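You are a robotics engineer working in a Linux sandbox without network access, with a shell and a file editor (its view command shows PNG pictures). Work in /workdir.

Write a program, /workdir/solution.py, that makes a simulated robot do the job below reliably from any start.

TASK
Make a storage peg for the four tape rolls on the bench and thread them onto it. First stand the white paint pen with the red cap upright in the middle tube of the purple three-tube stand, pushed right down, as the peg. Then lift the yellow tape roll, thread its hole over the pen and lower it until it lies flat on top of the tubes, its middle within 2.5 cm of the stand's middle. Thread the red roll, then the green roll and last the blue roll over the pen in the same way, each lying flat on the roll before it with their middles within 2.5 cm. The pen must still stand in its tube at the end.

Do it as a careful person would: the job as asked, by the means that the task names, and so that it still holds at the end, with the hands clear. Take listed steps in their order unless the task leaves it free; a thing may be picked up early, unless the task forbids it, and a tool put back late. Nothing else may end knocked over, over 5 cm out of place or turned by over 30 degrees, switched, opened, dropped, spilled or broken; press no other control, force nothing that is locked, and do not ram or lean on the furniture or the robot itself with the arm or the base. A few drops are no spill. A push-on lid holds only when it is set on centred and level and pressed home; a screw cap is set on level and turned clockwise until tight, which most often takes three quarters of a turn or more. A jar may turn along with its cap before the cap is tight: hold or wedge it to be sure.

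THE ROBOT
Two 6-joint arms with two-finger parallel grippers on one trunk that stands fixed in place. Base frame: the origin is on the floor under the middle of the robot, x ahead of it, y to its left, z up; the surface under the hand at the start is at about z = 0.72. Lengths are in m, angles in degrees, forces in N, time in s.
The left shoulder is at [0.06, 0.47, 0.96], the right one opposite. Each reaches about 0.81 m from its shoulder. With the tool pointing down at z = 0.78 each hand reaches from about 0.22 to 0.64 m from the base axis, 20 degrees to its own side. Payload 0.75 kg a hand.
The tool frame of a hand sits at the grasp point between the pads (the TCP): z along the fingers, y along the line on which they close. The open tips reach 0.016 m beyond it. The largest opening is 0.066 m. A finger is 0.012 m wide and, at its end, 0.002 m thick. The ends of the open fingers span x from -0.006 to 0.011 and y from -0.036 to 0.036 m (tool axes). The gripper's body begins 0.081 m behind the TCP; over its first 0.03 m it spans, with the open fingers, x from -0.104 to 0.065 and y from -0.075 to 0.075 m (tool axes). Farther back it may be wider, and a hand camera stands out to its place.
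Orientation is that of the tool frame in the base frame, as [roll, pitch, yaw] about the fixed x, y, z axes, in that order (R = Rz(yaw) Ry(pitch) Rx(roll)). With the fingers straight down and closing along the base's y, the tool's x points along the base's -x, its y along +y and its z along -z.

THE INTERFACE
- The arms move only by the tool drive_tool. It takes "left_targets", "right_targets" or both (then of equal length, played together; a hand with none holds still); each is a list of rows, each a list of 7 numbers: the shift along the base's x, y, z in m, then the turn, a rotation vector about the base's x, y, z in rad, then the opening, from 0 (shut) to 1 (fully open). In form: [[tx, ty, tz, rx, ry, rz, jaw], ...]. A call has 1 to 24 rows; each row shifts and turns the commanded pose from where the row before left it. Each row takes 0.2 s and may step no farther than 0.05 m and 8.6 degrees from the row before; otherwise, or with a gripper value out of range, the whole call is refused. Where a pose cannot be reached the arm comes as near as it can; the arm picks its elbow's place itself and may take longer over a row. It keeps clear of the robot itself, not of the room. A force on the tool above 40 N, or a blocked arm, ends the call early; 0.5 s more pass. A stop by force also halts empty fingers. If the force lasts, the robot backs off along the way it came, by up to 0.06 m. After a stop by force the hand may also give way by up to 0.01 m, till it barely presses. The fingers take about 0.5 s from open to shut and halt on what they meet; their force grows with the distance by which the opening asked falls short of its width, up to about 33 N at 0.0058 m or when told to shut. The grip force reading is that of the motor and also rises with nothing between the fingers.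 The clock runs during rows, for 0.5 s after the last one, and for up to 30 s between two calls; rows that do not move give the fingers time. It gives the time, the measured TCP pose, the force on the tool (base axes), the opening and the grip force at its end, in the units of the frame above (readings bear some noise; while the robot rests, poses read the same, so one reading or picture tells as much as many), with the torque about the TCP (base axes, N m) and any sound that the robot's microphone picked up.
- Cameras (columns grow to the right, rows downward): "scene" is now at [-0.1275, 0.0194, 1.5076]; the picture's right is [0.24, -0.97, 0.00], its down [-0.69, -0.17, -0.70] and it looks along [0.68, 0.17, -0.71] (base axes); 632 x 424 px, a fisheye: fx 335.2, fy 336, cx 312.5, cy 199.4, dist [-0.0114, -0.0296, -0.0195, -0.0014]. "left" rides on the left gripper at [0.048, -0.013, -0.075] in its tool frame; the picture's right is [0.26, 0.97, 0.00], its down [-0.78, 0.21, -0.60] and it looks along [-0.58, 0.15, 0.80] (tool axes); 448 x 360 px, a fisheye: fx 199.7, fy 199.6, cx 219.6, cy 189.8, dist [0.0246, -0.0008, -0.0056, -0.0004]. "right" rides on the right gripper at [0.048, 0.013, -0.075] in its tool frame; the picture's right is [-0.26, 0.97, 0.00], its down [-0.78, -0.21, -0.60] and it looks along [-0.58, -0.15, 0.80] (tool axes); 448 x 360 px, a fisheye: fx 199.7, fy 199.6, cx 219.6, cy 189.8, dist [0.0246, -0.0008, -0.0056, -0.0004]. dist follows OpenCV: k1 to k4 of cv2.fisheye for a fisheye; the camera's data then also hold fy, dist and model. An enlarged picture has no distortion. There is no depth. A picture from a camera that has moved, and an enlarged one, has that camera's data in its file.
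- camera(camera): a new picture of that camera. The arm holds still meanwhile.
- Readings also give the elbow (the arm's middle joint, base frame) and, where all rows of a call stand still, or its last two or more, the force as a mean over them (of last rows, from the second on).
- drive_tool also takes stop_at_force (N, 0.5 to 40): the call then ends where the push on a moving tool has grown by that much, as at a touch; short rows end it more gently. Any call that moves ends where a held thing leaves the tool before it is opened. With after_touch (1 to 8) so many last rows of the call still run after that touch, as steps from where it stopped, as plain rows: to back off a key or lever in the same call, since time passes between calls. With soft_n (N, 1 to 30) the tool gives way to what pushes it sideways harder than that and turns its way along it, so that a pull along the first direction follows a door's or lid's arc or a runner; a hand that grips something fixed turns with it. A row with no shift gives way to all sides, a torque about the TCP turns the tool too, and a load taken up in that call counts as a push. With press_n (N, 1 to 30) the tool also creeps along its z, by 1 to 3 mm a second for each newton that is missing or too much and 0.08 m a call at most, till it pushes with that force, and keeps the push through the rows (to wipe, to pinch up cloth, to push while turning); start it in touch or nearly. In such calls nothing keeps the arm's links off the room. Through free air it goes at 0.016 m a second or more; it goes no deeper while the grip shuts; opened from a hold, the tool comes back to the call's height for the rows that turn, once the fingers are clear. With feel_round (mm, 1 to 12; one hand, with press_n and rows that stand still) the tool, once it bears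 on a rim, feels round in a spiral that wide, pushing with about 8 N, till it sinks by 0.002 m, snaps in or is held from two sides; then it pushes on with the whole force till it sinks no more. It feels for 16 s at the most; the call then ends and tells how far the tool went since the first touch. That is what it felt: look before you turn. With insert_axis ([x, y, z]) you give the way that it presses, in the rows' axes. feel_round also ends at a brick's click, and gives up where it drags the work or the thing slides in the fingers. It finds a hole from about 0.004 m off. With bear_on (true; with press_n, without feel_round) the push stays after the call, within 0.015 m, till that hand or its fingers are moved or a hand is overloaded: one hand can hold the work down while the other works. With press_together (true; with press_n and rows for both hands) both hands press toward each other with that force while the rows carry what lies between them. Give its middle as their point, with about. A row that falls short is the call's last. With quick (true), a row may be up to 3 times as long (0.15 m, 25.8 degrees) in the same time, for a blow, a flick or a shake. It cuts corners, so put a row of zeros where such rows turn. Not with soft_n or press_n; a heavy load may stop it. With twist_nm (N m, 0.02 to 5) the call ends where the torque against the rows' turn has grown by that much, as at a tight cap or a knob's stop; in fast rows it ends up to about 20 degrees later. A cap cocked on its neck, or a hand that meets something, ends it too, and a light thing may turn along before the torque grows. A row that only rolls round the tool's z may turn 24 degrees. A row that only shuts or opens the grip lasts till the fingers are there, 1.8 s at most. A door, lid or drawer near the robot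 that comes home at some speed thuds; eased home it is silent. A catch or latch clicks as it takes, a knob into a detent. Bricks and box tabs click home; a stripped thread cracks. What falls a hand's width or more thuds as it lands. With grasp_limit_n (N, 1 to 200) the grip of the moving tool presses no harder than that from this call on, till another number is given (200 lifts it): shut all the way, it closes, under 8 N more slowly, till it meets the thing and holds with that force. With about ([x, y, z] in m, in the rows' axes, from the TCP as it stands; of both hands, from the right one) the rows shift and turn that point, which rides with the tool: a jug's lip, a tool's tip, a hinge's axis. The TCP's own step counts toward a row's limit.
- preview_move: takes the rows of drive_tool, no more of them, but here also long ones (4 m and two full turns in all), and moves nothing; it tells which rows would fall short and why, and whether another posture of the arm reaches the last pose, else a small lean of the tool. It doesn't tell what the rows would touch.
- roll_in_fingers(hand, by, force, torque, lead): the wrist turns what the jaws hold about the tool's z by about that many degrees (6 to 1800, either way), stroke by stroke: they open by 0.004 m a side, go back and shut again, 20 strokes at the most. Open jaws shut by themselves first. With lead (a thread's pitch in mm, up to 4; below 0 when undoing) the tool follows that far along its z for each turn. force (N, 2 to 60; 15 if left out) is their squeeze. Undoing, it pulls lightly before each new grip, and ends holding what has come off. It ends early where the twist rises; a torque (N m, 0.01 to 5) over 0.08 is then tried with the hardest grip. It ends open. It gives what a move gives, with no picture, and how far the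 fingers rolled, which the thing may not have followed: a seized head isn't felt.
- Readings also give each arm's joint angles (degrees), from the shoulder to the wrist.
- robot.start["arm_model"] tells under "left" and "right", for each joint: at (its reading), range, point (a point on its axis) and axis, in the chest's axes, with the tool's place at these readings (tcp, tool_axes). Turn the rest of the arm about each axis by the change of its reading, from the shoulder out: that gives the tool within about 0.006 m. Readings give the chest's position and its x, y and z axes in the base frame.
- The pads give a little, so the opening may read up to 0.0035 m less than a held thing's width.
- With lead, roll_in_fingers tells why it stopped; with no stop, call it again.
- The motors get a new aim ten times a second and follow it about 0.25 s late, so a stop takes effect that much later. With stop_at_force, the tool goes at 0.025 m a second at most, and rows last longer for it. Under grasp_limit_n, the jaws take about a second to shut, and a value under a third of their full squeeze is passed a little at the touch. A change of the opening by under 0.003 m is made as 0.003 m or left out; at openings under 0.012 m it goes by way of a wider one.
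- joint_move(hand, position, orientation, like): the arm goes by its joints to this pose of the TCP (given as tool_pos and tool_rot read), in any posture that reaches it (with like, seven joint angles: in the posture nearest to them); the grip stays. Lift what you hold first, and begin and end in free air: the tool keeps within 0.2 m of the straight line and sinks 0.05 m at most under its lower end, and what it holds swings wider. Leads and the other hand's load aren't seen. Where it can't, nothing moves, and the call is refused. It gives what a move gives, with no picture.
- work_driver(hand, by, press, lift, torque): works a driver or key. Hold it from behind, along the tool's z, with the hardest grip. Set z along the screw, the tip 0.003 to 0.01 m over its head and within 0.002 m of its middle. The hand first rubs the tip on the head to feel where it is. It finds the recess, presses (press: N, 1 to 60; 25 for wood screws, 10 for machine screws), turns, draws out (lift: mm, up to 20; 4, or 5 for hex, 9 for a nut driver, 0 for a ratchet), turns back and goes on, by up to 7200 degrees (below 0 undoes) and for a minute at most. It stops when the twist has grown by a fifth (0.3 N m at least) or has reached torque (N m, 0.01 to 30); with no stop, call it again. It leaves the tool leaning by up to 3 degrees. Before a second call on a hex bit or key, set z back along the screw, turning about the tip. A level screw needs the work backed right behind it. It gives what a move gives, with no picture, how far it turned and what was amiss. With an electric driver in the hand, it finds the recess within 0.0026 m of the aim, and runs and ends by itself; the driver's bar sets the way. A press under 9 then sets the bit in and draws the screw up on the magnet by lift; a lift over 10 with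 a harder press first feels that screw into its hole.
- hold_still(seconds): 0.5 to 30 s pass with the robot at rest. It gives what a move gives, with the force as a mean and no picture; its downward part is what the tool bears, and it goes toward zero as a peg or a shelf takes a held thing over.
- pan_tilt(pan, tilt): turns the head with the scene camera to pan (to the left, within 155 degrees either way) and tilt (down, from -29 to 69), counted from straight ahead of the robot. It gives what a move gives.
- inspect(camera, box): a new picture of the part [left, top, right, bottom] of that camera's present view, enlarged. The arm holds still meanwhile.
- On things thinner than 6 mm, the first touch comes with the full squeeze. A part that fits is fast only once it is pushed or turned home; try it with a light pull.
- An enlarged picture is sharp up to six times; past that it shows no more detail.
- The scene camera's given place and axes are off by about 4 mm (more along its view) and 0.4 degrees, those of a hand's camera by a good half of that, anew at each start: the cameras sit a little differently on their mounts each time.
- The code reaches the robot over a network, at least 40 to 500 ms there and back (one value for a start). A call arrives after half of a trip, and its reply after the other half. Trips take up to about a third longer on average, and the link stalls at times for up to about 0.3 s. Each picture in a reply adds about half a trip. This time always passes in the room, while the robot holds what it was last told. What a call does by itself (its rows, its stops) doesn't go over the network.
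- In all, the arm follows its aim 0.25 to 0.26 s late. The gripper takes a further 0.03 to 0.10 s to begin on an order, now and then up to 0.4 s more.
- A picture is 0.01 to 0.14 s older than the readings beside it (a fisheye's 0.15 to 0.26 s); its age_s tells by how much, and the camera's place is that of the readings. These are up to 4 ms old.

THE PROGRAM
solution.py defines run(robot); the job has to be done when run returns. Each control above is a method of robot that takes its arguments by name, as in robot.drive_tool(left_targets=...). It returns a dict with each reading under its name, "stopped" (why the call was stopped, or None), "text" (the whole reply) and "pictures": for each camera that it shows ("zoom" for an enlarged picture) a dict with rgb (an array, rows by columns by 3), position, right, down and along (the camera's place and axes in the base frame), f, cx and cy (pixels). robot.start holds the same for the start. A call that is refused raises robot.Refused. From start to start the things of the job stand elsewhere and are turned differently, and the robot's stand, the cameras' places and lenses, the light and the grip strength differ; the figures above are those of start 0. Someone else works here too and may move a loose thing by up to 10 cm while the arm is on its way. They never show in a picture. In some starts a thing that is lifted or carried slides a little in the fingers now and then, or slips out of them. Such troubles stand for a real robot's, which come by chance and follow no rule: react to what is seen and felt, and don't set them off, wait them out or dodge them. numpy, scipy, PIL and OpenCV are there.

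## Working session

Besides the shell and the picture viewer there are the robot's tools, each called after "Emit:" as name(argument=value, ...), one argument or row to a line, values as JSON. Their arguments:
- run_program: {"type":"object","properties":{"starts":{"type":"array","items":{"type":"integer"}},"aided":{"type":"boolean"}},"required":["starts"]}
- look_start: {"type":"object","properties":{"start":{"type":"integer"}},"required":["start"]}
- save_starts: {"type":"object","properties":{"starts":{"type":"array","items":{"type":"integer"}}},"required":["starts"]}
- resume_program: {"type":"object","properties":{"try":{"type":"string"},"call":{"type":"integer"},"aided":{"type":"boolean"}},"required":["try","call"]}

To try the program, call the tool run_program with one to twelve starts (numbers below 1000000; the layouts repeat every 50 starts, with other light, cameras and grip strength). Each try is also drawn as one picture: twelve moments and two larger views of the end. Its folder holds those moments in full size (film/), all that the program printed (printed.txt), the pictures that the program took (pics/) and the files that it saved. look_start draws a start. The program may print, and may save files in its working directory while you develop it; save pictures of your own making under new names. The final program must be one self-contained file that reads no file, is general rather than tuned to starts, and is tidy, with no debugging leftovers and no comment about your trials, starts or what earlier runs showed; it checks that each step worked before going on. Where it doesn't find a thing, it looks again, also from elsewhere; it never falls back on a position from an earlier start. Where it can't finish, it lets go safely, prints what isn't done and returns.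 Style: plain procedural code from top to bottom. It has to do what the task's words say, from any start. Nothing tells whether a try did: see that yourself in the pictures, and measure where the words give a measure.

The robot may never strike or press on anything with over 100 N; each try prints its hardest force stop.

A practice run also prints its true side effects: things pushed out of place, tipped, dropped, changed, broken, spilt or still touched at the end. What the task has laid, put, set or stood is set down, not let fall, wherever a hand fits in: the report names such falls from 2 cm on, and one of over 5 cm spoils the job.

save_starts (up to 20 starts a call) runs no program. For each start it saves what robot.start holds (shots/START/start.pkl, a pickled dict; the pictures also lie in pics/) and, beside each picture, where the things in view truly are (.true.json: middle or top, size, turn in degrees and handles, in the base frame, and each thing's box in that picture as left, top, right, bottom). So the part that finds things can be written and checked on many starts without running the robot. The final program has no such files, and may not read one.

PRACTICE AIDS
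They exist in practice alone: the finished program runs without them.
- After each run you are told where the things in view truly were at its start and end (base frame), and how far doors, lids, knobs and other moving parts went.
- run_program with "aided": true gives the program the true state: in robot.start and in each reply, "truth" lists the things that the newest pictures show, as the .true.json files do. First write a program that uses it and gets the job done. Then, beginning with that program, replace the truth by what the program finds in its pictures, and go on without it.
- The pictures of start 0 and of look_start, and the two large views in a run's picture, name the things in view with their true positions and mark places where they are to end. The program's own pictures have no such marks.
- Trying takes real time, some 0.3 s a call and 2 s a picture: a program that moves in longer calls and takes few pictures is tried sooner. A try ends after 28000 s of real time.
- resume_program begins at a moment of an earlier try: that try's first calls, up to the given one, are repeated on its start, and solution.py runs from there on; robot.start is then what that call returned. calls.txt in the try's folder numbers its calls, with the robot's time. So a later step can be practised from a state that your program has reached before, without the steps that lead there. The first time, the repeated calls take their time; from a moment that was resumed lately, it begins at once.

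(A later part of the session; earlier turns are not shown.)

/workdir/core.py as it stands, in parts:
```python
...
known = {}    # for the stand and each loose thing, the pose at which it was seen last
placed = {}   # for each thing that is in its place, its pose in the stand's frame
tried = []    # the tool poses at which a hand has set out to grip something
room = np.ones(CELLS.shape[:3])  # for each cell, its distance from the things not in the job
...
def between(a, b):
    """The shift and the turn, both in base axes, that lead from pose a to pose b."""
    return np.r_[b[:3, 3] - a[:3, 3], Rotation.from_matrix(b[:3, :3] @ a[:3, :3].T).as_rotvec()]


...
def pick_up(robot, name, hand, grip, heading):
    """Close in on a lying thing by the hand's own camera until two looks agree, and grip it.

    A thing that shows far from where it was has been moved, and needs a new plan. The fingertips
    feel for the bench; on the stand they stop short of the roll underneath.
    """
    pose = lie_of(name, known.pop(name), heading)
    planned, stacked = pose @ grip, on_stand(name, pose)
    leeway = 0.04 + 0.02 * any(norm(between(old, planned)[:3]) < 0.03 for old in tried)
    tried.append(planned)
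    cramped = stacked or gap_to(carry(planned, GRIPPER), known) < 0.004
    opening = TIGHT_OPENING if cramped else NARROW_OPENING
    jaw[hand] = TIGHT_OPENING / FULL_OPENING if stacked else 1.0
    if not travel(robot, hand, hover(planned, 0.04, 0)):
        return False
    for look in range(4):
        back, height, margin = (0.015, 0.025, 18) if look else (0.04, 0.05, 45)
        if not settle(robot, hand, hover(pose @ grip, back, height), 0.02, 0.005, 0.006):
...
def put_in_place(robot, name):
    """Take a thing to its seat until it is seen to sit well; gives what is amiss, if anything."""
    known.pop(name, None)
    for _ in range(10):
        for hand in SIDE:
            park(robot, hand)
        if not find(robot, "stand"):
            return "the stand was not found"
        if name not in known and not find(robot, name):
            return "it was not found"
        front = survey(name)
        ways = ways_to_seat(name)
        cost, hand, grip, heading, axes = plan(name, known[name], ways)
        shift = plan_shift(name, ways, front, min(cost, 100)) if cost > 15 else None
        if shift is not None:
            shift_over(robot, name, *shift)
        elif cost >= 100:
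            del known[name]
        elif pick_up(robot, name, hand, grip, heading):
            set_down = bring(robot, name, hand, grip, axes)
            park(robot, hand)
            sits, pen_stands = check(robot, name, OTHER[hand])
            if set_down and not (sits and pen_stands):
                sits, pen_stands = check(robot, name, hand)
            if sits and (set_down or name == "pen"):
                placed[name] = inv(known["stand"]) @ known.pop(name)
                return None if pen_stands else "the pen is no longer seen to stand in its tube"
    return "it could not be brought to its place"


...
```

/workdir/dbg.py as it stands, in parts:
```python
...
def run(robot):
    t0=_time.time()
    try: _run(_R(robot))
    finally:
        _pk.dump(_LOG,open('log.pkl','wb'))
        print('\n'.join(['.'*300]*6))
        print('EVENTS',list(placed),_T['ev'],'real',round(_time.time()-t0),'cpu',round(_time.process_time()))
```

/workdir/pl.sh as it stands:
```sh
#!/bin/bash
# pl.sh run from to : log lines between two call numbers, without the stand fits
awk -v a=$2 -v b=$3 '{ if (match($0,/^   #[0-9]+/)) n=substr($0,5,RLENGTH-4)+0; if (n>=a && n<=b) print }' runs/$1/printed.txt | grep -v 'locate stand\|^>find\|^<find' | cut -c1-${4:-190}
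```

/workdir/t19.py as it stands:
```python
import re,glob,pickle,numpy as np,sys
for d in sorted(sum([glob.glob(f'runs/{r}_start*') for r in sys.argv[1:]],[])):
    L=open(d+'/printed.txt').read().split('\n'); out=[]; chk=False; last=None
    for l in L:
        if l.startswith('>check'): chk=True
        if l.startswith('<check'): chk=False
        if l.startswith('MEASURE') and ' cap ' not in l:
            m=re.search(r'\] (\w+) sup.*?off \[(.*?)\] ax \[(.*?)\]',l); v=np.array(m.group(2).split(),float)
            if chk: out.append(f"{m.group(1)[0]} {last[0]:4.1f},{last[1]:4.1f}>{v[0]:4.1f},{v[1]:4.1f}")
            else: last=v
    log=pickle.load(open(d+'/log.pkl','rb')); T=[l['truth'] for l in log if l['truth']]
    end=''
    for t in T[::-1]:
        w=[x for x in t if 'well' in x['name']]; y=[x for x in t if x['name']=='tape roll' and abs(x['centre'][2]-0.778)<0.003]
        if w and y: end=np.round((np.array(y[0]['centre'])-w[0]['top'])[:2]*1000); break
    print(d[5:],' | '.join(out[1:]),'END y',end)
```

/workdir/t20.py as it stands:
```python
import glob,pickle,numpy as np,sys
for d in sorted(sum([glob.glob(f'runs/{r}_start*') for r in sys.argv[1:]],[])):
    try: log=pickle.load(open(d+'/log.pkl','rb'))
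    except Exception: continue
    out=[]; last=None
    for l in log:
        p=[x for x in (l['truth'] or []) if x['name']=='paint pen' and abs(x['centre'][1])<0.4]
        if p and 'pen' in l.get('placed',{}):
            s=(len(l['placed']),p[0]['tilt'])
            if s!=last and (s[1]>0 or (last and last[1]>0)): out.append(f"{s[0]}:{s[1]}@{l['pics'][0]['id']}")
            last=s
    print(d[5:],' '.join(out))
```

```bash
cd /workdir; python3 - <<'EOF'
s=open('core.py').read()
s=s.replace('''    leeway = 0.04 + 0.02 * any(norm(between(old, planned)[:3]) < 0.03 for old in tried)
''','''    leeway = 0.04 + 0.012 * len(tried)
''')
s=s.replace('''    known.pop(name, None)
    for _ in range(10):''','''    known.pop(name, None)
    tried.clear()
    for _ in range(10):''')
s=s.replace("tried = []    # the tool poses at which a hand has set out to grip something","tried = []    # the tool poses at which a hand has set out to grip the present thing")
open('core.py','w').write(s)
EOF
cat core.py dbg.py > solution.py; sed -i "s/\['\.'\*300\]\*6/['.'*300]*5/" dbg.py
```

```text
(no output)
```

Emit:
run_program(
  starts=[70,75,78,79,80,81,82,83],
  aided=true,
)

```text
start 70: the program ran to its end; ended at 322 s after 259 calls; force stops 0; side effects: none; picture: runs/028_start70/film.png
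truly, at the start (base frame, m): paint pen middle [0.359, -0.02, 0.728], turned -90.0 degrees; paint pen stand middle well top [0.502, -0.096, 0.728], turned 90.0 degrees; tape roll middle [0.403, 0.205, 0.73], turned -176.0 degrees; assembly bench top [0.71, -0.05, 0.72], turned 0.0 degrees; tape roll middle [0.372, -0.184, 0.73], turned -9.0 degrees; tape roll middle [0.487, 0.346, 0.73], turned -158.0 degrees; masking tape middle [0.5, -0.25, 0.726], turned 0.0 degrees; paint pen stand middle [0.502, -0.096, 0.744], turned 90.0 degrees; paint pen cap middle [0.305, -0.02, 0.728], turned -90.0 degrees; ball bearing middle [0.605, -0.185, 0.723], turned -92.0 degrees; idler wheel middle [0.612, -0.1, 0.729], turned -88.0 degrees; badge back middle [0.612, -0.3, 0.723], turned -88.0 degrees; ball bearing middle [0.645, -0.2, 0.723], turned -88.0 degrees; ball bearing middle [0.68, -0.18, 0.723], turned -95.0 degrees; printed mount middle [0.61, 0.115, 0.729], turned -88.0 degrees; idler wheel middle [0.68, -0.08, 0.729], turned -95.0 degrees
truly, at the end (base frame, m): paint pen middle [0.504, -0.095, 0.789], turned 173.0 degrees; paint pen stand middle well top [0.502, -0.096, 0.728], turned 90.0 degrees; tape roll middle [0.509, -0.094, 0.778], turned 137.0 degrees; assembly bench top [0.71, -0.05, 0.72], turned 0.0 degrees; tape roll middle [0.509, -0.099, 0.798], turned 82.0 degrees; tape roll middle [0.508, -0.091, 0.818], turned 143.0 degrees; masking tape middle [0.509, -0.102, 0.834], turned -1.0 degrees; game turret middle [0.48, 0.66, 0.748], turned -88.0 degrees; game turret middle [0.54, 0.6, 0.748], turned -95.0 degrees; printed vase middle [0.652, 0.48, 0.765], turned 0.0 degrees; badge front middle [0.612, -0.385, 0.723], turned -88.0 degrees; leather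 key tag middle [0.63, -0.48, 0.722], turned -88.0 degrees; printed vase middle [0.651, 0.371, 0.765], turned 20.0 degrees; toy rocket middle [0.63, 0.62, 0.757], turned -95.0 degrees; sponge middle [0.44, -0.78, 0.736]; badge back middle [0.612, -0.3, 0.723], turned -88.0 degrees
truly, parts that move: insert press power switch turns from 0 (shut) to 24 (open) degrees: -0 at the start, -0 to -0 on the way, -0 at the end
  -0. ]
 [258] locate stand sup 0.98 [500.4 -94.  730.6] ax[ 5.6  4.6 56.8] d[ 7.9 -5.8 12.4 -4.6  6.1  4.1]
   #259 t321.9 l n13 p[0.3311, 0.4789, 0.9875] q[-4, -21, 0, 126, 4, 65, -21] F[11.8, -0.2, 0.9] w0.0658
MEASURE [257, 258] blue sup 0.92 off [ 7.8 -6.  -0.1] ax [ 0.7 -0.5] dguess [ 7.8 -6.  -0.1]
MEASURE [257, 258] cap sup 0.90 off [ 1.5  0.4 -0.1] ax [-0.6 -0.1] dguess [ 2.1 -0.4  0.3]
<check [np.True_, True]
<put_in_place None
The pen stands in the middle tube with the four rolls round it.
............................................................................................................................................................................................................................................................................................................
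............................................................................................................................................................................................................................................................................................................
............................................................................................................................................................................................................................................................................................................
............................................................................................................................................................................................................................................................................................................
............................................................................................................................................................................................................................................................................................................
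............................................................................................................................................................................................................................................................................................................
EVENTS ['pen', 'yellow', 'red', 'green', 'blue'] ['pick_up(yellow)#62', 'lower(green)#174', 'lay_down(left)#182', 'bring(green)#182', 'rej-green#184', 'check(green)#186'] real 1090 cpu 14

start 75: the program ran to its end; ended at 256 s after 193 calls; force stops 0; side effects: none; picture: runs/028_start75/film.png
truly, at the start (base frame, m): paint pen middle [0.309, -0.02, 0.728], turned -90.0 degrees; paint pen stand middle well top [0.447, -0.055, 0.728], turned 90.0 degrees; tape roll middle [0.38, 0.166, 0.73], turned 28.0 degrees; assembly bench top [0.66, -0.05, 0.72], turned 0.0 degrees; tape roll middle [0.35, -0.2, 0.73], turned 0.0 degrees; tape roll middle [0.522, 0.208, 0.73], turned -103.0 degrees; masking tape middle [0.444, -0.367, 0.726], turned 84.0 degrees; paint pen cap middle [0.255, -0.02, 0.728], turned -90.0 degrees; paint pen stand middle [0.447, -0.055, 0.744], turned 90.0 degrees; badge back middle [0.562, -0.3, 0.723], turned -88.0 degrees; ball bearing middle [0.555, -0.185, 0.723], turned -92.0 degrees; badge front middle [0.562, -0.385, 0.723], turned -88.0 degrees; ball bearing middle [0.595, -0.2, 0.723], turned -88.0 degrees; printed mount middle [0.56, 0.115, 0.729], turned -88.0 degrees; idler wheel middle [0.562, -0.1, 0.729], turned -88.0 degrees; badge back middle [0.63, -0.29, 0.723], turned -95.0 degrees
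truly, at the end (base frame, m): paint pen middle [0.447, -0.053, 0.789], turned 160.0 degrees; paint pen stand middle well top [0.447, -0.055, 0.728], turned 90.0 degrees; tape roll middle [0.453, -0.055, 0.778], turned -69.0 degrees; assembly bench top [0.66, -0.05, 0.72], turned 0.0 degrees; tape roll middle [0.452, -0.056, 0.798], turned -3.0 degrees; tape roll middle [0.452, -0.05, 0.818], turned -104.0 degrees; masking tape middle [0.452, -0.057, 0.834], turned 90.0 degrees; game turret middle [0.49, 0.6, 0.748], turned -95.0 degrees; game turret middle [0.43, 0.66, 0.748], turned -88.0 degrees; printed vase middle [0.602, 0.48, 0.765], turned 0.0 degrees; leather key tag middle [0.58, -0.48, 0.722], turned -88.0 degrees; badge front middle [0.562, -0.385, 0.723], turned -88.0 degrees; printed vase middle [0.601, 0.371, 0.765], turned 20.0 degrees; toy rocket middle [0.58, 0.62, 0.757], turned -95.0 degrees; badge back middle [0.562, -0.3, 0.723], turned -88.0 degrees; sponge middle [0.39, -0.78, 0.736]
truly, parts that move: insert press power switch turns from 0 (shut) to 24 (open) degrees: -0 at the start, -0 to -0 on the way, -0 at the end; bench scale tare button slides from 0 (shut) to 3 (open) mm: -0 at the start, -0 to -0 on the way, -0 at the end; arbor press ram slides from 0 (shut) to 50 (open) mm: -0 at the start, -0 to -0 on the way, -0 at the end
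. ] ax[-0.2  0.2 57.3] d[ 0.1 -0.  -0.1  0.  -0.  -0. ]
 [192] locate stand sup 0.98 [450.4 -54.  724.3] ax[ 0.3  0.5 57.3] d[ 9.2  3.7  4.3 -0.3  0.5  0.1]
   #193 t256.1 l n11 p[0.3308, 0.4764, 0.9841] q[-4, -21, 0, 126, 4, 65, -21] F[12.0, 0.2, 0.9] w0.0655
MEASURE [191, 192] blue sup 0.94 off [ 5.3 -1.8 -0. ] ax [0.8 0.2] dguess [ 5.3 -1.8 -0. ] tilt 0 ERR [ 0.3  0.2 -0. ]
MEASURE [191, 192] cap sup 0.89 off [ 1.   1.2 -1. ] ax [-0.4  0.4] dguess [ 2.3 -0.4 -0.7] TRUE [ 0.  2. 61.] tilt 0 ERR [ 0.1 -0.  52.9]
<check [np.True_, True]
<put_in_place None
The pen stands in the middle tube with the four rolls round it.
............................................................................................................................................................................................................................................................................................................
............................................................................................................................................................................................................................................................................................................
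............................................................................................................................................................................................................................................................................................................
............................................................................................................................................................................................................................................................................................................
............................................................................................................................................................................................................................................................................................................
............................................................................................................................................................................................................................................................................................................
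EVENTS ['pen', 'yellow', 'red', 'green', 'blue'] [] real 865 cpu 10

start 78: the program ran to its end; ended at 250 s after 206 calls; force stops 0; side effects: none; picture: runs/028_start78/film.png
truly, at the start (base frame, m): paint pen middle [0.309, 0.03, 0.728], turned -90.0 degrees; paint pen stand middle well top [0.422, 0.078, 0.728], turned 90.0 degrees; tape roll middle [0.351, 0.334, 0.73], turned -162.0 degrees; assembly bench top [0.66, 0.0, 0.72], turned 0.0 degrees; tape roll middle [0.323, -0.071, 0.73], turned 0.0 degrees; tape roll middle [0.484, 0.376, 0.73], turned 101.0 degrees; masking tape middle [0.45, -0.2, 0.726], turned 0.0 degrees; printed vase middle [0.601, 0.421, 0.765], turned 20.0 degrees; paint pot cap middle [0.625, 0.275, 0.772], turned -92.0 degrees; paint pen cap middle [0.255, 0.03, 0.728], turned -90.0 degrees; printed vase middle [0.602, 0.53, 0.765], turned 0.0 degrees; paint pen stand middle [0.422, 0.078, 0.744], turned 90.0 degrees; paint pot middle [0.625, 0.275, 0.747], turned -92.0 degrees; paint pot cap middle [0.68, 0.3, 0.772], turned -95.0 degrees; bench scale tare button middle [0.676, 0.403, 0.756], slid to -0.0 (shut 0.0, open 0.003); paint pot cap middle [0.675, 0.245, 0.772], turned -88.0 degrees
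truly, at the end (base frame, m): paint pen middle [0.424, 0.078, 0.789], turned 3.0 degrees; paint pen stand middle well top [0.422, 0.078, 0.728], turned 90.0 degrees; tape roll middle [0.429, 0.08, 0.778], turned -167.0 degrees; assembly bench top [0.66, 0.0, 0.72], turned 0.0 degrees; tape roll middle [0.428, 0.082, 0.798], turned -44.0 degrees; tape roll middle [0.427, 0.081, 0.818], turned 80.0 degrees; masking tape middle [0.427, 0.074, 0.834], turned 4.0 degrees; game turret middle [0.49, 0.65, 0.748], turned -95.0 degrees; game turret middle [0.43, 0.71, 0.748], turned -88.0 degrees; printed vase middle [0.602, 0.53, 0.765], turned 0.0 degrees; printed vase middle [0.601, 0.421, 0.765], turned 20.0 degrees; sponge middle [0.39, -0.73, 0.736]; leather key tag middle [0.58, -0.43, 0.722], turned -88.0 degrees; paint pen middle [0.49, -0.711, 0.728], turned 0.0 degrees; badge front middle [0.562, -0.335, 0.723], turned -88.0 degrees; test cube middle [0.58, -0.62, 0.73], turned -88.0 degrees
truly, parts that move: bench scale tare button slides from 0 (shut) to 3 (open) mm: -0 at the start, -0 to -0 on the way, -0 at the end; insert press power switch turns from 0 (shut) to 24 (open) degrees: -0 at the start, -0 to -0 on the way, -0 at the end
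1  0.  -0.  -0.  -0.1]
 [205] locate stand sup 0.97 [421.2  71.2 723.5] ax[ 2.6  1.7 57.2] d[-0.6  0.8  1.3 -1.4  3.   3.3]
   #206 t250.4 l n12 p[0.3295, 0.4794, 0.98] q[-5, -20, 0, 127, 4, 65, -22] F[11.8, -0.7, 1.7] w0.0659
MEASURE [204, 205] blue sup 0.96 off [ 5.1 -3.8  0.1] ax [0.4 0.1] dguess [ 5.1 -3.8  0.1] tilt 0 ERR [0.1 0.2 0.1]
MEASURE [204, 205] cap sup 0.97 off [ 2.   0.2 -0.5] ax [-0.8  0.1] dguess [ 0.7 -0.7  0. ] TRUE [ 2.  0. 61.] tilt 0 ERR [-1.6  0.4 53.5]
<check [np.True_, True]
<put_in_place None
The pen stands in the middle tube with the four rolls round it.
............................................................................................................................................................................................................................................................................................................
............................................................................................................................................................................................................................................................................................................
............................................................................................................................................................................................................................................................................................................
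............................................................................................................................................................................................................................................................................................................
............................................................................................................................................................................................................................................................................................................
............................................................................................................................................................................................................................................................................................................
EVENTS ['pen', 'yellow', 'red', 'green', 'blue'] ['rej-yellow#63', 'pick_up(yellow)#63'] real 803 cpu 11

start 79: the program ran to its end; ended at 345 s after 250 calls; force stops 0; side effects: none; picture: runs/028_start79/film.png
truly, at the start (base frame, m): paint pen middle [0.259, 0.03, 0.728], turned -90.0 degrees; paint pen stand middle well top [0.379, 0.067, 0.728], turned 90.0 degrees; tape roll middle [0.27, 0.237, 0.73], turned 164.0 degrees; assembly bench top [0.61, 0.0, 0.72], turned 0.0 degrees; tape roll middle [0.255, -0.105, 0.73], turned 3.0 degrees; tape roll middle [0.396, 0.325, 0.73], turned 175.0 degrees; masking tape middle [0.356, -0.229, 0.726], turned 88.0 degrees; paint pot cap middle [0.575, 0.275, 0.772], turned -92.0 degrees; printed vase middle [0.551, 0.421, 0.765], turned 20.0 degrees; paint pen stand middle [0.379, 0.067, 0.744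], turned 90.0 degrees; paint pot cap middle [0.63, 0.3, 0.772], turned -95.0 degrees; paint pot middle [0.575, 0.275, 0.747], turned -92.0 degrees; paint pot cap middle [0.625, 0.245, 0.772], turned -88.0 degrees; idler wheel middle [0.512, -0.05, 0.729], turned -88.0 degrees; ball bearing middle [0.505, -0.135, 0.723], turned -92.0 degrees; paint pen cap middle [0.205, 0.03, 0.728], turned -90.0 degrees
truly, at the end (base frame, m): paint pen middle [0.382, 0.066, 0.789], turned 0.0 degrees; paint pen stand middle well top [0.379, 0.067, 0.728], turned 90.0 degrees; tape roll middle [0.383, 0.071, 0.778], turned -176.0 degrees; assembly bench top [0.61, 0.0, 0.72], turned 0.0 degrees; tape roll middle [0.384, 0.064, 0.798], turned 0.0 degrees; tape roll middle [0.383, 0.068, 0.818], turned 151.0 degrees; masking tape middle [0.385, 0.063, 0.834], turned 87.0 degrees; game turret middle [0.44, 0.65, 0.748], turned -95.0 degrees; printed vase middle [0.552, 0.53, 0.765], turned 0.0 degrees; printed vase middle [0.551, 0.421, 0.765], turned 20.0 degrees; game turret middle [0.38, 0.71, 0.748], turned -88.0 degrees; leather key tag middle [0.53, -0.43, 0.722], turned -88.0 degrees; test cube middle [0.53, -0.62, 0.73], turned -88.0 degrees; badge front middle [0.512, -0.335, 0.723], turned -88.0 degrees; toy rocket middle [0.53, 0.67, 0.757], turned -95.0 degrees; sponge middle [0.34, -0.73, 0.736]
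truly, parts that move: bench scale tare button slides from 0 (shut) to 3 (open) mm: -0 at the start, -0 to -0 on the way, -0 at the end; insert press power switch turns from 0 (shut) to 24 (open) degrees: -0 at the start, -0 to -0 on the way, -0 at the end
[ 1.9  6.4  1.9 -0.4  0.7 -0.3]
   #250 t344.5 l n13 p[0.3294, 0.4837, 0.9776] q[-6, -20, 0, 127, 4, 64, -23] F[11.2, 0.5, -0.3] w0.0656
MEASURE [248, 249] blue sup 0.96 off [ 6.2 -4.2  0.2] ax [0.4 0.3] dguess [ 6.2 -4.2  0.2] tilt 0 ERR [ 0.2 -0.2  0.2]
MEASURE [248, 249] cap sup 0.96 off [ 3.4 -0.2 -0.4] ax [-1.1 -0.3] dguess [ 0.5  0.3 -0.5] TRUE [ 3. -1. 61.] tilt 0 ERR [-1.8  0.2 53.6]
<check [np.True_, True]
<put_in_place None
The pen stands in the middle tube with the four rolls round it.
............................................................................................................................................................................................................................................................................................................
............................................................................................................................................................................................................................................................................................................
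............................................................................................................................................................................................................................................................................................................
............................................................................................................................................................................................................................................................................................................
............................................................................................................................................................................................................................................................................................................
............................................................................................................................................................................................................................................................................................................
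EVENTS ['pen', 'yellow', 'red', 'green', 'blue'] ['rej-pen#9', 'rej-pen#10', 'rej-pen#11', 'rej-pen#14', 'rej-pen#15', 'rej-pen#16', 'lay_down(left)#43', 'shift_over(pen)#43'] real 988 cpu 14

start 80: the program ran to its end; ended at 307 s after 193 calls; force stops 0; side effects: none; picture: runs/028_start80/film.png
truly, at the start (base frame, m): paint pen middle [0.309, 0.08, 0.728], turned -90.0 degrees; paint pen stand middle well top [0.444, 0.064, 0.728], turned 90.0 degrees; tape roll middle [0.324, 0.277, 0.73], turned -54.0 degrees; assembly bench top [0.66, 0.05, 0.72], turned 0.0 degrees; tape roll middle [0.309, -0.101, 0.73], turned 179.0 degrees; tape roll middle [0.4, 0.412, 0.73], turned -83.0 degrees; masking tape middle [0.419, -0.255, 0.726], turned -3.0 degrees; paint pen stand middle [0.444, 0.064, 0.744], turned 90.0 degrees; paint pen cap middle [0.255, 0.08, 0.728], turned -90.0 degrees; paint pot cap middle [0.625, 0.325, 0.772], turned -92.0 degrees; ball bearing middle [0.555, -0.085, 0.723], turned -92.0 degrees; idler wheel middle [0.562, 0.0, 0.729], turned -88.0 degrees; printed mount middle [0.56, 0.215, 0.729], turned -88.0 degrees; paint pot middle [0.625, 0.325, 0.747], turned -92.0 degrees; printed vase middle [0.601, 0.471, 0.765], turned 20.0 degrees; ball bearing middle [0.595, -0.1, 0.723], turned -88.0 degrees
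truly, at the end (base frame, m): paint pen middle [0.444, 0.064, 0.789], turned -1.0 degrees; paint pen stand middle well top [0.444, 0.064, 0.728], turned 90.0 degrees; tape roll middle [0.452, 0.066, 0.778], turned -62.0 degrees; assembly bench top [0.66, 0.05, 0.72], turned 0.0 degrees; tape roll middle [0.45, 0.059, 0.798], turned 168.0 degrees; tape roll middle [0.45, 0.066, 0.818], turned -102.0 degrees; masking tape middle [0.448, 0.059, 0.834], turned 7.0 degrees; sponge middle [0.39, -0.68, 0.736]; printed vase middle [0.601, 0.471, 0.765], turned 20.0 degrees; game turret middle [0.49, 0.7, 0.748], turned -95.0 degrees; paint pen middle [0.49, -0.661, 0.728], turned 0.0 degrees; printed vase middle [0.602, 0.58, 0.765], turned 0.0 degrees; game turret middle [0.43, 0.76, 0.748], turned -88.0 degrees; test cube middle [0.58, -0.57, 0.73], turned -88.0 degrees; leather key tag middle [0.58, -0.38, 0.722], turned -88.0 degrees; paint pot cap middle [0.625, 0.325, 0.772], turned -92.0 degrees
truly, parts that move: insert press power switch turns from 0 (shut) to 24 (open) degrees: -0 at the start, -0 to -0 on the way, -0 at the end; arbor press ram slides from 0 (shut) to 50 (open) mm: -0 at the start, -0 to -0 on the way, -0 at the end
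3] d[-0.3  0.   0.4  0.  -0.   0. ]
 [192] locate stand sup 0.97 [437.1  66.8 718.5] ax[ 1.5  0.1 57.3] d[ 1.3  2.5  1.8 -0.3  1.7  0.9]
   #193 t307.3 l n12 p[0.3284, 0.4796, 0.9806] q[-4, -21, 0, 127, 4, 65, -21] F[12.3, 0.6, 1.2] w0.066
MEASURE [191, 192] blue sup 0.92 off [ 5.  -5.1  0.1] ax [ 1.  -0.2] dguess [ 5.  -5.1  0.1] tilt 0 ERR [ 1.  -0.1  0.1]
MEASURE [191, 192] cap sup 0.95 off [ 0.3  0.4 -0.2] ax [-0.6 -0.6] dguess [ 1.   0.2 -0.5] TRUE [ 0.  0. 61.] tilt 0 ERR [-0.8 -0.8 53.8]
<check [np.True_, True]
<put_in_place None
The pen stands in the middle tube with the four rolls round it.
............................................................................................................................................................................................................................................................................................................
............................................................................................................................................................................................................................................................................................................
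............................................................................................................................................................................................................................................................................................................
............................................................................................................................................................................................................................................................................................................
............................................................................................................................................................................................................................................................................................................
............................................................................................................................................................................................................................................................................................................
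EVENTS ['pen', 'yellow', 'red', 'green', 'blue'] ['pick_up(blue)#159'] real 885 cpu 10

start 81: the program ran to its end; ended at 360 s after 226 calls; force stops 0; side effects: none; picture: runs/028_start81/film.png
truly, at the start (base frame, m): paint pen middle [0.309, -0.02, 0.728], turned -90.0 degrees; paint pen stand middle well top [0.486, 0.01, 0.728], turned 90.0 degrees; tape roll middle [0.37, 0.17, 0.73], turned 0.0 degrees; assembly bench top [0.66, -0.05, 0.72], turned 0.0 degrees; tape roll middle [0.379, -0.158, 0.73], turned 96.0 degrees; tape roll middle [0.474, 0.346, 0.73], turned 88.0 degrees; masking tape middle [0.468, -0.271, 0.726], turned -89.0 degrees; ball bearing middle [0.555, -0.185, 0.723], turned -92.0 degrees; idler wheel middle [0.562, -0.1, 0.729], turned -88.0 degrees; paint pen cap middle [0.255, -0.02, 0.728], turned -90.0 degrees; paint pen stand middle [0.486, 0.01, 0.744], turned 90.0 degrees; ball bearing middle [0.595, -0.2, 0.723], turned -88.0 degrees; badge back middle [0.562, -0.3, 0.723], turned -88.0 degrees; ball bearing middle [0.63, -0.18, 0.723], turned -95.0 degrees; idler wheel middle [0.63, -0.08, 0.729], turned -95.0 degrees; badge back middle [0.63, -0.29, 0.723], turned -95.0 degrees
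truly, at the end (base frame, m): paint pen middle [0.48, 0.009, 0.79], turned 171.0 degrees; paint pen stand middle well top [0.486, 0.01, 0.728], turned 90.0 degrees; tape roll middle [0.489, 0.011, 0.778], turned -6.0 degrees; assembly bench top [0.66, -0.05, 0.72], turned 0.0 degrees; tape roll middle [0.488, 0.004, 0.798], turned -174.0 degrees; tape roll middle [0.481, 0.014, 0.818], turned 80.0 degrees; masking tape middle [0.483, 0.006, 0.834], turned 10.0 degrees; game turret middle [0.49, 0.6, 0.748], turned -95.0 degrees; game turret middle [0.43, 0.66, 0.748], turned -88.0 degrees; printed vase middle [0.602, 0.48, 0.765], turned 0.0 degrees; badge front middle [0.562, -0.385, 0.723], turned -88.0 degrees; leather key tag middle [0.58, -0.48, 0.722], turned -88.0 degrees; printed vase middle [0.601, 0.371, 0.765], turned 20.0 degrees; toy rocket middle [0.58, 0.62, 0.757], turned -95.0 degrees; badge back middle [0.562, -0.3, 0.723], turned -88.0 degrees; sponge middle [0.39, -0.78, 0.736]
truly, parts that move: insert press power switch turns from 0 (shut) to 24 (open) degrees: -0 at the start, -0 to -0 on the way, -0 at the end; insert press ram slides from 0 (shut) to 58 (open) mm: -0 at the start, -0 to -0 on the way, -0 at the end
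e stand sup 0.97 [488.5  12.  718.3] ax[-0.6 -0.2 57.3] d[ 0.1  0.   0.   0.  -0.  -0. ]
 [225] locate stand sup 0.96 [486.9  -0.8 730.2] ax[ 2.8  2.9 57.2] d[ -1.6 -12.8  11.9  -3.1   3.5   1.7]
   #226 t359.5 l n10 p[0.3298, 0.4794, 0.983] q[-4, -21, 0, 126, 3, 65, -21] F[13.3, 1.1, 1.1] w0.0655
MEASURE [224, 225] blue sup 0.90 off [-3.2 -3.7  0.2] ax [ 0.5 -0.3] dguess [-3.2 -3.7  0.2]
MEASURE [224, 225] cap sup 0.96 off [2.  3.3 1.2] ax [-8.4 -4.2] dguess [ 0.4  0.7 -0.6]
<check [np.True_, True]
<put_in_place None
The pen stands in the middle tube with the four rolls round it.
............................................................................................................................................................................................................................................................................................................
............................................................................................................................................................................................................................................................................................................
............................................................................................................................................................................................................................................................................................................
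............................................................................................................................................................................................................................................................................................................
............................................................................................................................................................................................................................................................................................................
............................................................................................................................................................................................................................................................................................................
EVENTS ['pen', 'yellow', 'red', 'green', 'blue'] ['rej-yellow#73', 'pick_up(yellow)#73'] real 1148 cpu 13

start 82: the program ran to its end; ended at 278 s after 217 calls; force stops 0; side effects: none; picture: runs/028_start82/film.png
truly, at the start (base frame, m): paint pen middle [0.309, 0.03, 0.728], turned -90.0 degrees; paint pen stand middle well top [0.46, -0.001, 0.728], turned 90.0 degrees; tape roll middle [0.347, 0.217, 0.73], turned 69.0 degrees; assembly bench top [0.66, 0.0, 0.72], turned 0.0 degrees; tape roll middle [0.32, -0.142, 0.73], turned -93.0 degrees; tape roll middle [0.482, 0.319, 0.73], turned -84.0 degrees; masking tape middle [0.462, -0.176, 0.726], turned -179.0 degrees; paint pen stand middle [0.46, -0.001, 0.744], turned 90.0 degrees; ball bearing middle [0.555, -0.135, 0.723], turned -92.0 degrees; idler wheel middle [0.562, -0.05, 0.729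], turned -88.0 degrees; paint pen cap middle [0.255, 0.03, 0.728], turned -90.0 degrees; ball bearing middle [0.595, -0.15, 0.723], turned -88.0 degrees; badge back middle [0.562, -0.25, 0.723], turned -88.0 degrees; printed mount middle [0.56, 0.165, 0.729], turned -88.0 degrees; ball bearing middle [0.63, -0.13, 0.723], turned -95.0 degrees; idler wheel middle [0.63, -0.03, 0.729], turned -95.0 degrees
truly, at the end (base frame, m): paint pen middle [0.462, -0.003, 0.789], turned 2.0 degrees; paint pen stand middle well top [0.461, -0.002, 0.728], turned 90.0 degrees; tape roll middle [0.464, -0.001, 0.778], turned 71.0 degrees; assembly bench top [0.66, 0.0, 0.72], turned 0.0 degrees; tape roll middle [0.467, 0.0, 0.798], turned -127.0 degrees; tape roll middle [0.468, -0.001, 0.818], turned -105.0 degrees; masking tape middle [0.466, -0.007, 0.834], turned -175.0 degrees; game turret middle [0.49, 0.65, 0.748], turned -95.0 degrees; game turret middle [0.43, 0.71, 0.748], turned -88.0 degrees; printed vase middle [0.602, 0.53, 0.765], turned 0.0 degrees; printed vase middle [0.601, 0.421, 0.765], turned 20.0 degrees; sponge middle [0.39, -0.73, 0.736]; leather key tag middle [0.58, -0.43, 0.722], turned -88.0 degrees; paint pen middle [0.49, -0.711, 0.728], turned 0.0 degrees; badge front middle [0.562, -0.335, 0.723], turned -88.0 degrees; test cube middle [0.58, -0.62, 0.73], turned -88.0 degrees
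truly, parts that move: insert press power switch turns from 0 (shut) to 24 (open) degrees: -0 at the start, -0 to -0 on the way, -0 at the end
d sup 1.00 [460.4  -3.7 718.5] ax[-1.6 -0.3 57.3] d[ 9.2 -6.8  4.2  0.3 -1.5 -2.5]
   #217 t278.3 l n12 p[0.3303, 0.4784, 0.9849] q[-4, -21, 0, 126, 3, 66, -22] F[12.1, 0.0, 1.3] w0.0656
MEASURE [215, 216] blue sup 0.92 off [ 6.2 -4.9 -0.1] ax [ 0.8 -0.2] dguess [ 6.2 -4.9 -0.1] tilt 0 ERR [ 1.2  0.1 -0.1]
MEASURE [215, 216] cap sup 0.96 off [ 1.3 -1.  -0.5] ax [-0.3 -0. ] dguess [ 1.2  0.  -0.5] TRUE [ 1. -1. 61.] tilt 0 ERR [-0.2 -0.  53.5]
<check [np.True_, True]
<put_in_place None
The pen stands in the middle tube with the four rolls round it.
............................................................................................................................................................................................................................................................................................................
............................................................................................................................................................................................................................................................................................................
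............................................................................................................................................................................................................................................................................................................
............................................................................................................................................................................................................................................................................................................
............................................................................................................................................................................................................................................................................................................
............................................................................................................................................................................................................................................................................................................
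EVENTS ['pen', 'yellow', 'red', 'green', 'blue'] ['rej-blue#173', 'pick_up(blue)#173', 'rej-blue#181', 'pick_up(blue)#181'] real 950 cpu 12

start 83: the program ran to its end; ended at 294 s after 191 calls; force stops 0; side effects: none; picture: runs/028_start83/film.png
truly, at the start (base frame, m): paint pen middle [0.309, 0.08, 0.728], turned -90.0 degrees; paint pen stand middle well top [0.441, 0.135, 0.728], turned 90.0 degrees; tape roll middle [0.343, 0.241, 0.73], turned 95.0 degrees; assembly bench top [0.66, 0.05, 0.72], turned 0.0 degrees; tape roll middle [0.333, -0.067, 0.73], turned 7.0 degrees; tape roll middle [0.396, 0.441, 0.73], turned -3.0 degrees; masking tape middle [0.45, -0.15, 0.726], turned 0.0 degrees; paint pen cap middle [0.255, 0.08, 0.728], turned -90.0 degrees; paint pen stand middle [0.441, 0.135, 0.744], turned 90.0 degrees; idler wheel middle [0.562, 0.0, 0.729], turned -88.0 degrees; ball bearing middle [0.555, -0.085, 0.723], turned -92.0 degrees; paint pot cap middle [0.625, 0.325, 0.772], turned -92.0 degrees; ball bearing middle [0.595, -0.1, 0.723], turned -88.0 degrees; printed vase middle [0.601, 0.471, 0.765], turned 20.0 degrees; badge back middle [0.562, -0.2, 0.723], turned -88.0 degrees; paint pot middle [0.625, 0.325, 0.747], turned -92.0 degrees
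truly, at the end (base frame, m): paint pen middle [0.442, 0.135, 0.789], turned 16.0 degrees; paint pen stand middle well top [0.441, 0.135, 0.728], turned 90.0 degrees; tape roll middle [0.445, 0.138, 0.778], turned 107.0 degrees; assembly bench top [0.66, 0.05, 0.72], turned 0.0 degrees; tape roll middle [0.445, 0.14, 0.798], turned -40.0 degrees; tape roll middle [0.444, 0.14, 0.818], turned -1.0 degrees; masking tape middle [0.44, 0.131, 0.834], turned 53.0 degrees; sponge middle [0.39, -0.68, 0.736]; printed vase middle [0.601, 0.471, 0.765], turned 20.0 degrees; game turret middle [0.49, 0.7, 0.748], turned -95.0 degrees; paint pen middle [0.49, -0.661, 0.728], turned 0.0 degrees; printed vase middle [0.602, 0.58, 0.765], turned 0.0 degrees; game turret middle [0.43, 0.76, 0.748], turned -88.0 degrees; test cube middle [0.58, -0.57, 0.73], turned -88.0 degrees; paint pen cap middle [0.442, 0.135, 0.843], turned 16.0 degrees; leather key tag middle [0.58, -0.38, 0.722], turned -88.0 degrees
truly, parts that move: insert press power switch turns from 0 (shut) to 24 (open) degrees: -0 at the start, -0 to -0 on the way, -0 at the end
 ax[-0.3 -0.2 57.3] d[-0.4 -0.1  0.5 -0.  -0.  -0. ]
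 [190] locate stand sup 0.96 [441.9 130.1 722.9] ax[-0.1  0.2 57.3] d[-0.9 -2.9  4.3 -0.4  0.2  0.5]
   #191 t293.5 l n10 p[0.3291, 0.4783, 0.9798] q[-4, -21, 0, 127, 4, 65, -21] F[13.3, -0.3, 3.1] w0.0661
MEASURE [189, 190] blue sup 0.97 off [-0.4 -3.9  0.3] ax [ 0.5 -0.2] dguess [-0.4 -3.9  0.3] tilt 0 ERR [0.6 0.1 0.3]
MEASURE [189, 190] cap sup 0.98 off [ 2.5  0.7 -0.6] ax [-1.  -0.6] dguess [ 1.7  0.4 -0.6] TRUE [  1.   0. 115.] tilt 0 ERR [-0.5 -0.5 -0.7]
<check [np.True_, True]
<put_in_place None
The pen stands in the middle tube with the four rolls round it.
............................................................................................................................................................................................................................................................................................................
............................................................................................................................................................................................................................................................................................................
............................................................................................................................................................................................................................................................................................................
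............................................................................................................................................................................................................................................................................................................
............................................................................................................................................................................................................................................................................................................
............................................................................................................................................................................................................................................................................................................
EVENTS ['pen', 'yellow', 'red', 'green', 'blue'] [] real 866 cpu 10
```

```bash
cd /workdir; python3 t20.py 028; python3 t19.py 028; ./pl.sh 028_start70 136 186 180 | head -70
```

```text
028_start70 
028_start75 
028_start78 
028_start79 
028_start80 
028_start81 1:10@109 2:10@113 2:9@148 3:9@152 4:9@190
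028_start82 
028_start83 
028_start70 y  6.5, 1.5> 6.7, 1.9 | r  7.2,-3.9> 6.6,-3.4 | g -10.0,-13.3>-61.9,55.4 | g  5.5, 5.2> 5.8, 4.5 | b  7.2,-6.5> 7.8,-6.0 END y [7. 2.]
028_start75 y  5.8, 0.9> 5.9, 0.3 | r  5.0,-0.8> 5.3,-0.7 | g  5.9, 4.6> 5.2, 4.6 | b  6.4,-1.9> 5.3,-1.8 END y [6. 0.]
028_start78 y  6.4, 2.8> 6.4, 2.8 | r  6.4, 4.4> 6.5, 4.2 | g  7.3, 4.6> 7.8, 3.6 | b  6.3,-4.2> 5.1,-3.8 END y [7. 2.]
028_start79 y  4.6, 3.4> 4.1, 3.9 | r  6.9,-2.6> 6.5,-2.7 | g  5.9, 1.8> 4.7, 1.8 | b  6.8,-4.1> 6.2,-4.2 END y [4. 4.]
028_start80 y  7.9, 1.9> 8.1, 1.8 | r  6.5,-4.7> 6.2,-4.7 | g  5.9, 2.1> 6.2, 1.8 | b  4.8,-4.4> 5.0,-5.1 END y [8. 2.]
028_start81 y  3.0, 1.2> 2.9, 0.5 | r  3.4,-5.5> 3.2,-5.6 | g -2.9, 1.3>-4.6, 4.1 | b -3.5,-3.9>-3.2,-3.7 END y [3. 1.]
028_start82 y  3.8, 0.9> 3.8, 1.1 | r  6.4, 2.1> 6.5, 1.9 | g  6.9, 1.3> 7.1, 0.8 | b  6.0,-5.4> 6.2,-4.9 END y [3. 1.]
028_start83 y  5.3, 3.3> 4.8, 3.3 | r  5.7, 4.3> 4.2, 5.3 | g  6.0, 5.8> 6.6, 5.6 | b  4.0,-5.8>-0.4,-3.9 END y [4. 3.]
   #138 t169.4 r n1 p[0.5425, -0.1089, 0.8144] q[29, 44, 0, 81, 50, 33, -85] F[-6.0, -3.3, -6.0] w0.0087
   #139 t170.4 r n1 p[0.5407, -0.1095, 0.812] q[29, 44, 0, 81, 51, 33, -86] F[19.1, 10.9, -7.7] w0.0087
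   #140 t171.2 r n1 p[0.5413, -0.1108, 0.812] q[29, 44, 0, 82, 51, 32, -87] F[20.2, 10.2, -8.3] w0.0087
   #141 t171.9 r n1 p[0.5413, -0.1111, 0.8144] q[29, 43, 0, 81, 50, 33, -86] F[-3.9, 0.2, -9.4] w0.0087
MEASURE [142, 143] red sup 0.75 off [ 4.3 -4.7  6.2] ax [0.3 0.2] dguess [-1.2  0.3 -0.9]
   #144 t173.1 r n1 p[0.5447, -0.1099, 0.8165] q[28, 43, 0, 81, 52, 32, -88] F[-14.1, -7.8, 5.9] w0.0087
   #145 t174.1 r n2 p[0.5442, -0.1119, 0.8085] q[28, 44, 0, 81, 51, 32, -87] F[-17.2, -9.5, 4.8] w0.0087
   #146 t174.8 r n1 p[0.5432, -0.11, 0.809] q[29, 44, 0, 81, 51, 32, -87] F[-12.3, -7.5, 5.1] w0.0087
MEASURE [147, 148] red sup 0.76 off [ 7.2 -3.9  1.3] ax [-0.1  0.1] dguess [ 1.1 -0.5  0.4]
<lower True
   #149 t176.4 r n2 p[0.5433, -0.1087, 0.809] q[29, 44, 0, 81, 51, 32, -86] F[-10.7, -5.4, 3.6] w0.0168
   #150 t178.6 r n8 p[0.5393, -0.1176, 0.8575] q[28, 38, 0, 82, 44, 37, -79] F[13.9, 9.4, -8.4] w0.0168
<bring True
   #151 t182.3 r n15 p[0.3322, -0.4787, 0.9967] q[-4, -22, 0, 125, 3, 67, -20] F[13.8, 0.3, 2.5] w0.0168
>check ['red', 'left'] call 151
   #154 t185.8 l n13 p[0.3297, 0.4805, 0.9898] q[-5, -22, 0, 126, 4, 66, -22] F[11.1, 0.0, 1.8] w0.0655
MEASURE [152, 153] red sup 0.90 off [ 6.6 -3.4  0.4] ax [ 0.8 -0.4] dguess [ 6.6 -3.4  0.4]
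MEASURE [152, 153] cap sup 0.87 off [ 2.3  0.3 -0.5] ax [-0.7  0. ] dguess [ 0.3 -0.6  0.4]
<check [np.True_, True]
<put_in_place None
>put_in_place ['green'] call 154
 [158] locate green sup 1.00 [477.8 354.2 728.3] ax[ 0.4 -0.3 57.3] d[-3.6 -3.6 -1.7  0.3  0.4 -4. ]
GRIP green left z [0.71, 0.0, -0.71] x [-0.71, 0.0, -0.71] heading -60 cost 2.1
>pick_up ['green', 'left', np.int64(-60)] call 158
   #159 t189.4 l n11 p[0.4941, 0.3973, 0.9186] q[-8, 13, 0, 113, 57, 51, -104] F[-12.2, -2.5, 2.3] w0.0655
   #160 t191.2 l n6 p[0.4955, 0.3977, 0.8205] q[-8, 27, 0, 116, 72, 43, -125] F[4.1, 0.1, 5.3] w0.0655
 [161] locate green sup 1.00 [507.3 354.4 741.4] ax[ 0.7  4.9 57.1] d[29.5  0.1 13.1 -5.2  0.2 -3.1]
   #162 t192.5 l n3 p[0.5329, 0.3823, 0.783] q[-6, 38, 0, 106, 77, 46, -127] F[-11.6, -1.2, 6.2] w0.0655
 [163] locate green sup 0.97 [509.3 354.5 742.2] ax[ 0.6  5.4 57. ] d[ 2.   0.1  0.8 -0.6 -0.1 -0. ]
   #164 t193.8 l n2 p[0.5337, 0.3816, 0.7825] q[-6, 38, 0, 106, 77, 46, -127] F[-11.6, -1.6, 6.6] w0.0336
   #165 t195.0 l n3 p[0.5421, 0.3749, 0.7615] q[-5, 42, 0, 103, 79, 46, -129] F[-11.5, 0.1, 6.6] w0.0336
   #166 t196.6 l n5 p[0.5424, 0.3749, 0.7483] q[-5, 45, 0, 103, 80, 45, -131] F[-13.8, 1.4, 9.3] w0.0333 press
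   #167 t198.2 l n5 p[0.5435, 0.3748, 0.7482] q[-5, 45, 0, 102, 80, 45, -131] F[-11.3, 0.8, 9.4] w0.0328 press
   #168 t198.9 l n1 p[0.5429, 0.3746, 0.7484] q[-5, 45, 0, 102, 80, 45, -131] F[14.0, 1.2, -8.0] w0.0339
   #169 t200.1 l n2 p[0.5425, 0.3749, 0.7484] q[-5, 45, 0, 103, 81, 45, -131] F[10.3, 0.3, 0.3] w0.0116
<pick_up True
>bring ['green', 'left'] call 169
   #170 t205.5 l n24 p[0.5747, 0.2406, 0.927] q[16, 30, 0, 78, 30, 53, -52] F[-18.3, 6.1, -2.1] w0.0078
   #171 t209.1 l n15 p[0.5173, -0.0594, 0.9181] q[52, 50, 0, 48, -13, 41, 18] F[-17.2, 22.0, -1.7] w0.0058
>lower ['green', 'left'] call 171
   #172 t211.8 r n11 p[0.4624, -0.2015, 0.9517] q[21, 12, 0, 108, 55, 42, -86] F[-13.2, -6.0, 0.4] w0.0658
MEASURE [173, 174] green sup 0.68 off [-10.  -13.3  85.8] ax [-17.9   6.8] dguess [-12.1 -13.6  -4.7] tilt 20 ERR [-0.  -0.3  0.8]
<lower False
>lay_down ['left', 0.92] call 174
   #175 t217.6 l n24 p[0.5444, 0.3729, 0.9289] q[-6, 22, 0, 101, 61, 56, -99] F[16.2, 1.4, -4.4] w0.0055
   #176 t220.4 l n11 p[0.5385, 0.3767, 0.7736] q[-6, 40, 0, 105, 80, 46, -130] F[-11.9, -1.6, 7.3] w0.0055
   #177 t221.2 l n1 p[0.5432, 0.3749, 0.767] q[-5, 42, 0, 104, 79, 46, -128] F[-13.0, -0.2, 8.1] w0.0055
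   #178 t222.8 l n5 p[0.5445, 0.3746, 0.7662] q[-5, 42, 0, 103, 79, 46, -128] F[-11.0, 1.7, 11.4] w0.0055 press
   #179 t224.3 l n5 p[0.5448, 0.3745, 0.7662] q[-5, 42, 0, 103, 79, 45, -128] F[-9.7, 0.4, 10.4] w0.0055 press
   #180 t225.1 l n1 p[0.544, 0.3743, 0.7662] q[-5, 42, 0, 103, 79, 46, -128] F[13.4, -0.1, -5.7] w0.0055
   #181 t226.3 l n2 p[0.5421, 0.3742, 0.7654] q[-5, 42, 0, 103, 78, 46, -128] F[7.4, 0.1, -4.9] w0.0336
   #182 t228.4 l n8 p[0.5359, 0.3834, 0.8137] q[-7, 34, 0, 105, 71, 48, -120] F[13.2, 0.4, -9.4] w0.0336
<lay_down None
<bring False
   #183 t232.4 l n17 p[0.3338, 0.4808, 0.9894] q[-4, -21, 0, 125, 3, 66, -22] F[11.9, 1.4, 2.5] w0.0336
>check ['green', 'right'] call 183
   #186 t235.5 r n11 p[0.329, -0.4775, 0.9801] q[-4, -21, 0, 127, 4, 64, -21] F[13.2, -0.1, 0.5] w0.0658
MEASURE [184, 185] green sup 0.01 REJECTED off [-61.9  55.4  92.6] ax [-1.5  1. ] dguess [-61.9  55.4  92.6] tilt 0 ERR [-68.9  58.4 112.6]
<check [False, False]
 [190] locate green sup 1.00 [485.7 345.7 727.9] ax[ 0.3 -0.3 57.3] d[-0.6 -4.7 -2.1  0.3  0.3 -3.8]
GRIP green left z [0.71, 0.0, -0.71] x [-0.71, 0.0, -0.71] heading 40 cost 2.9
>pick_up ['green', 'left', np.int64(40)] call 190
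```

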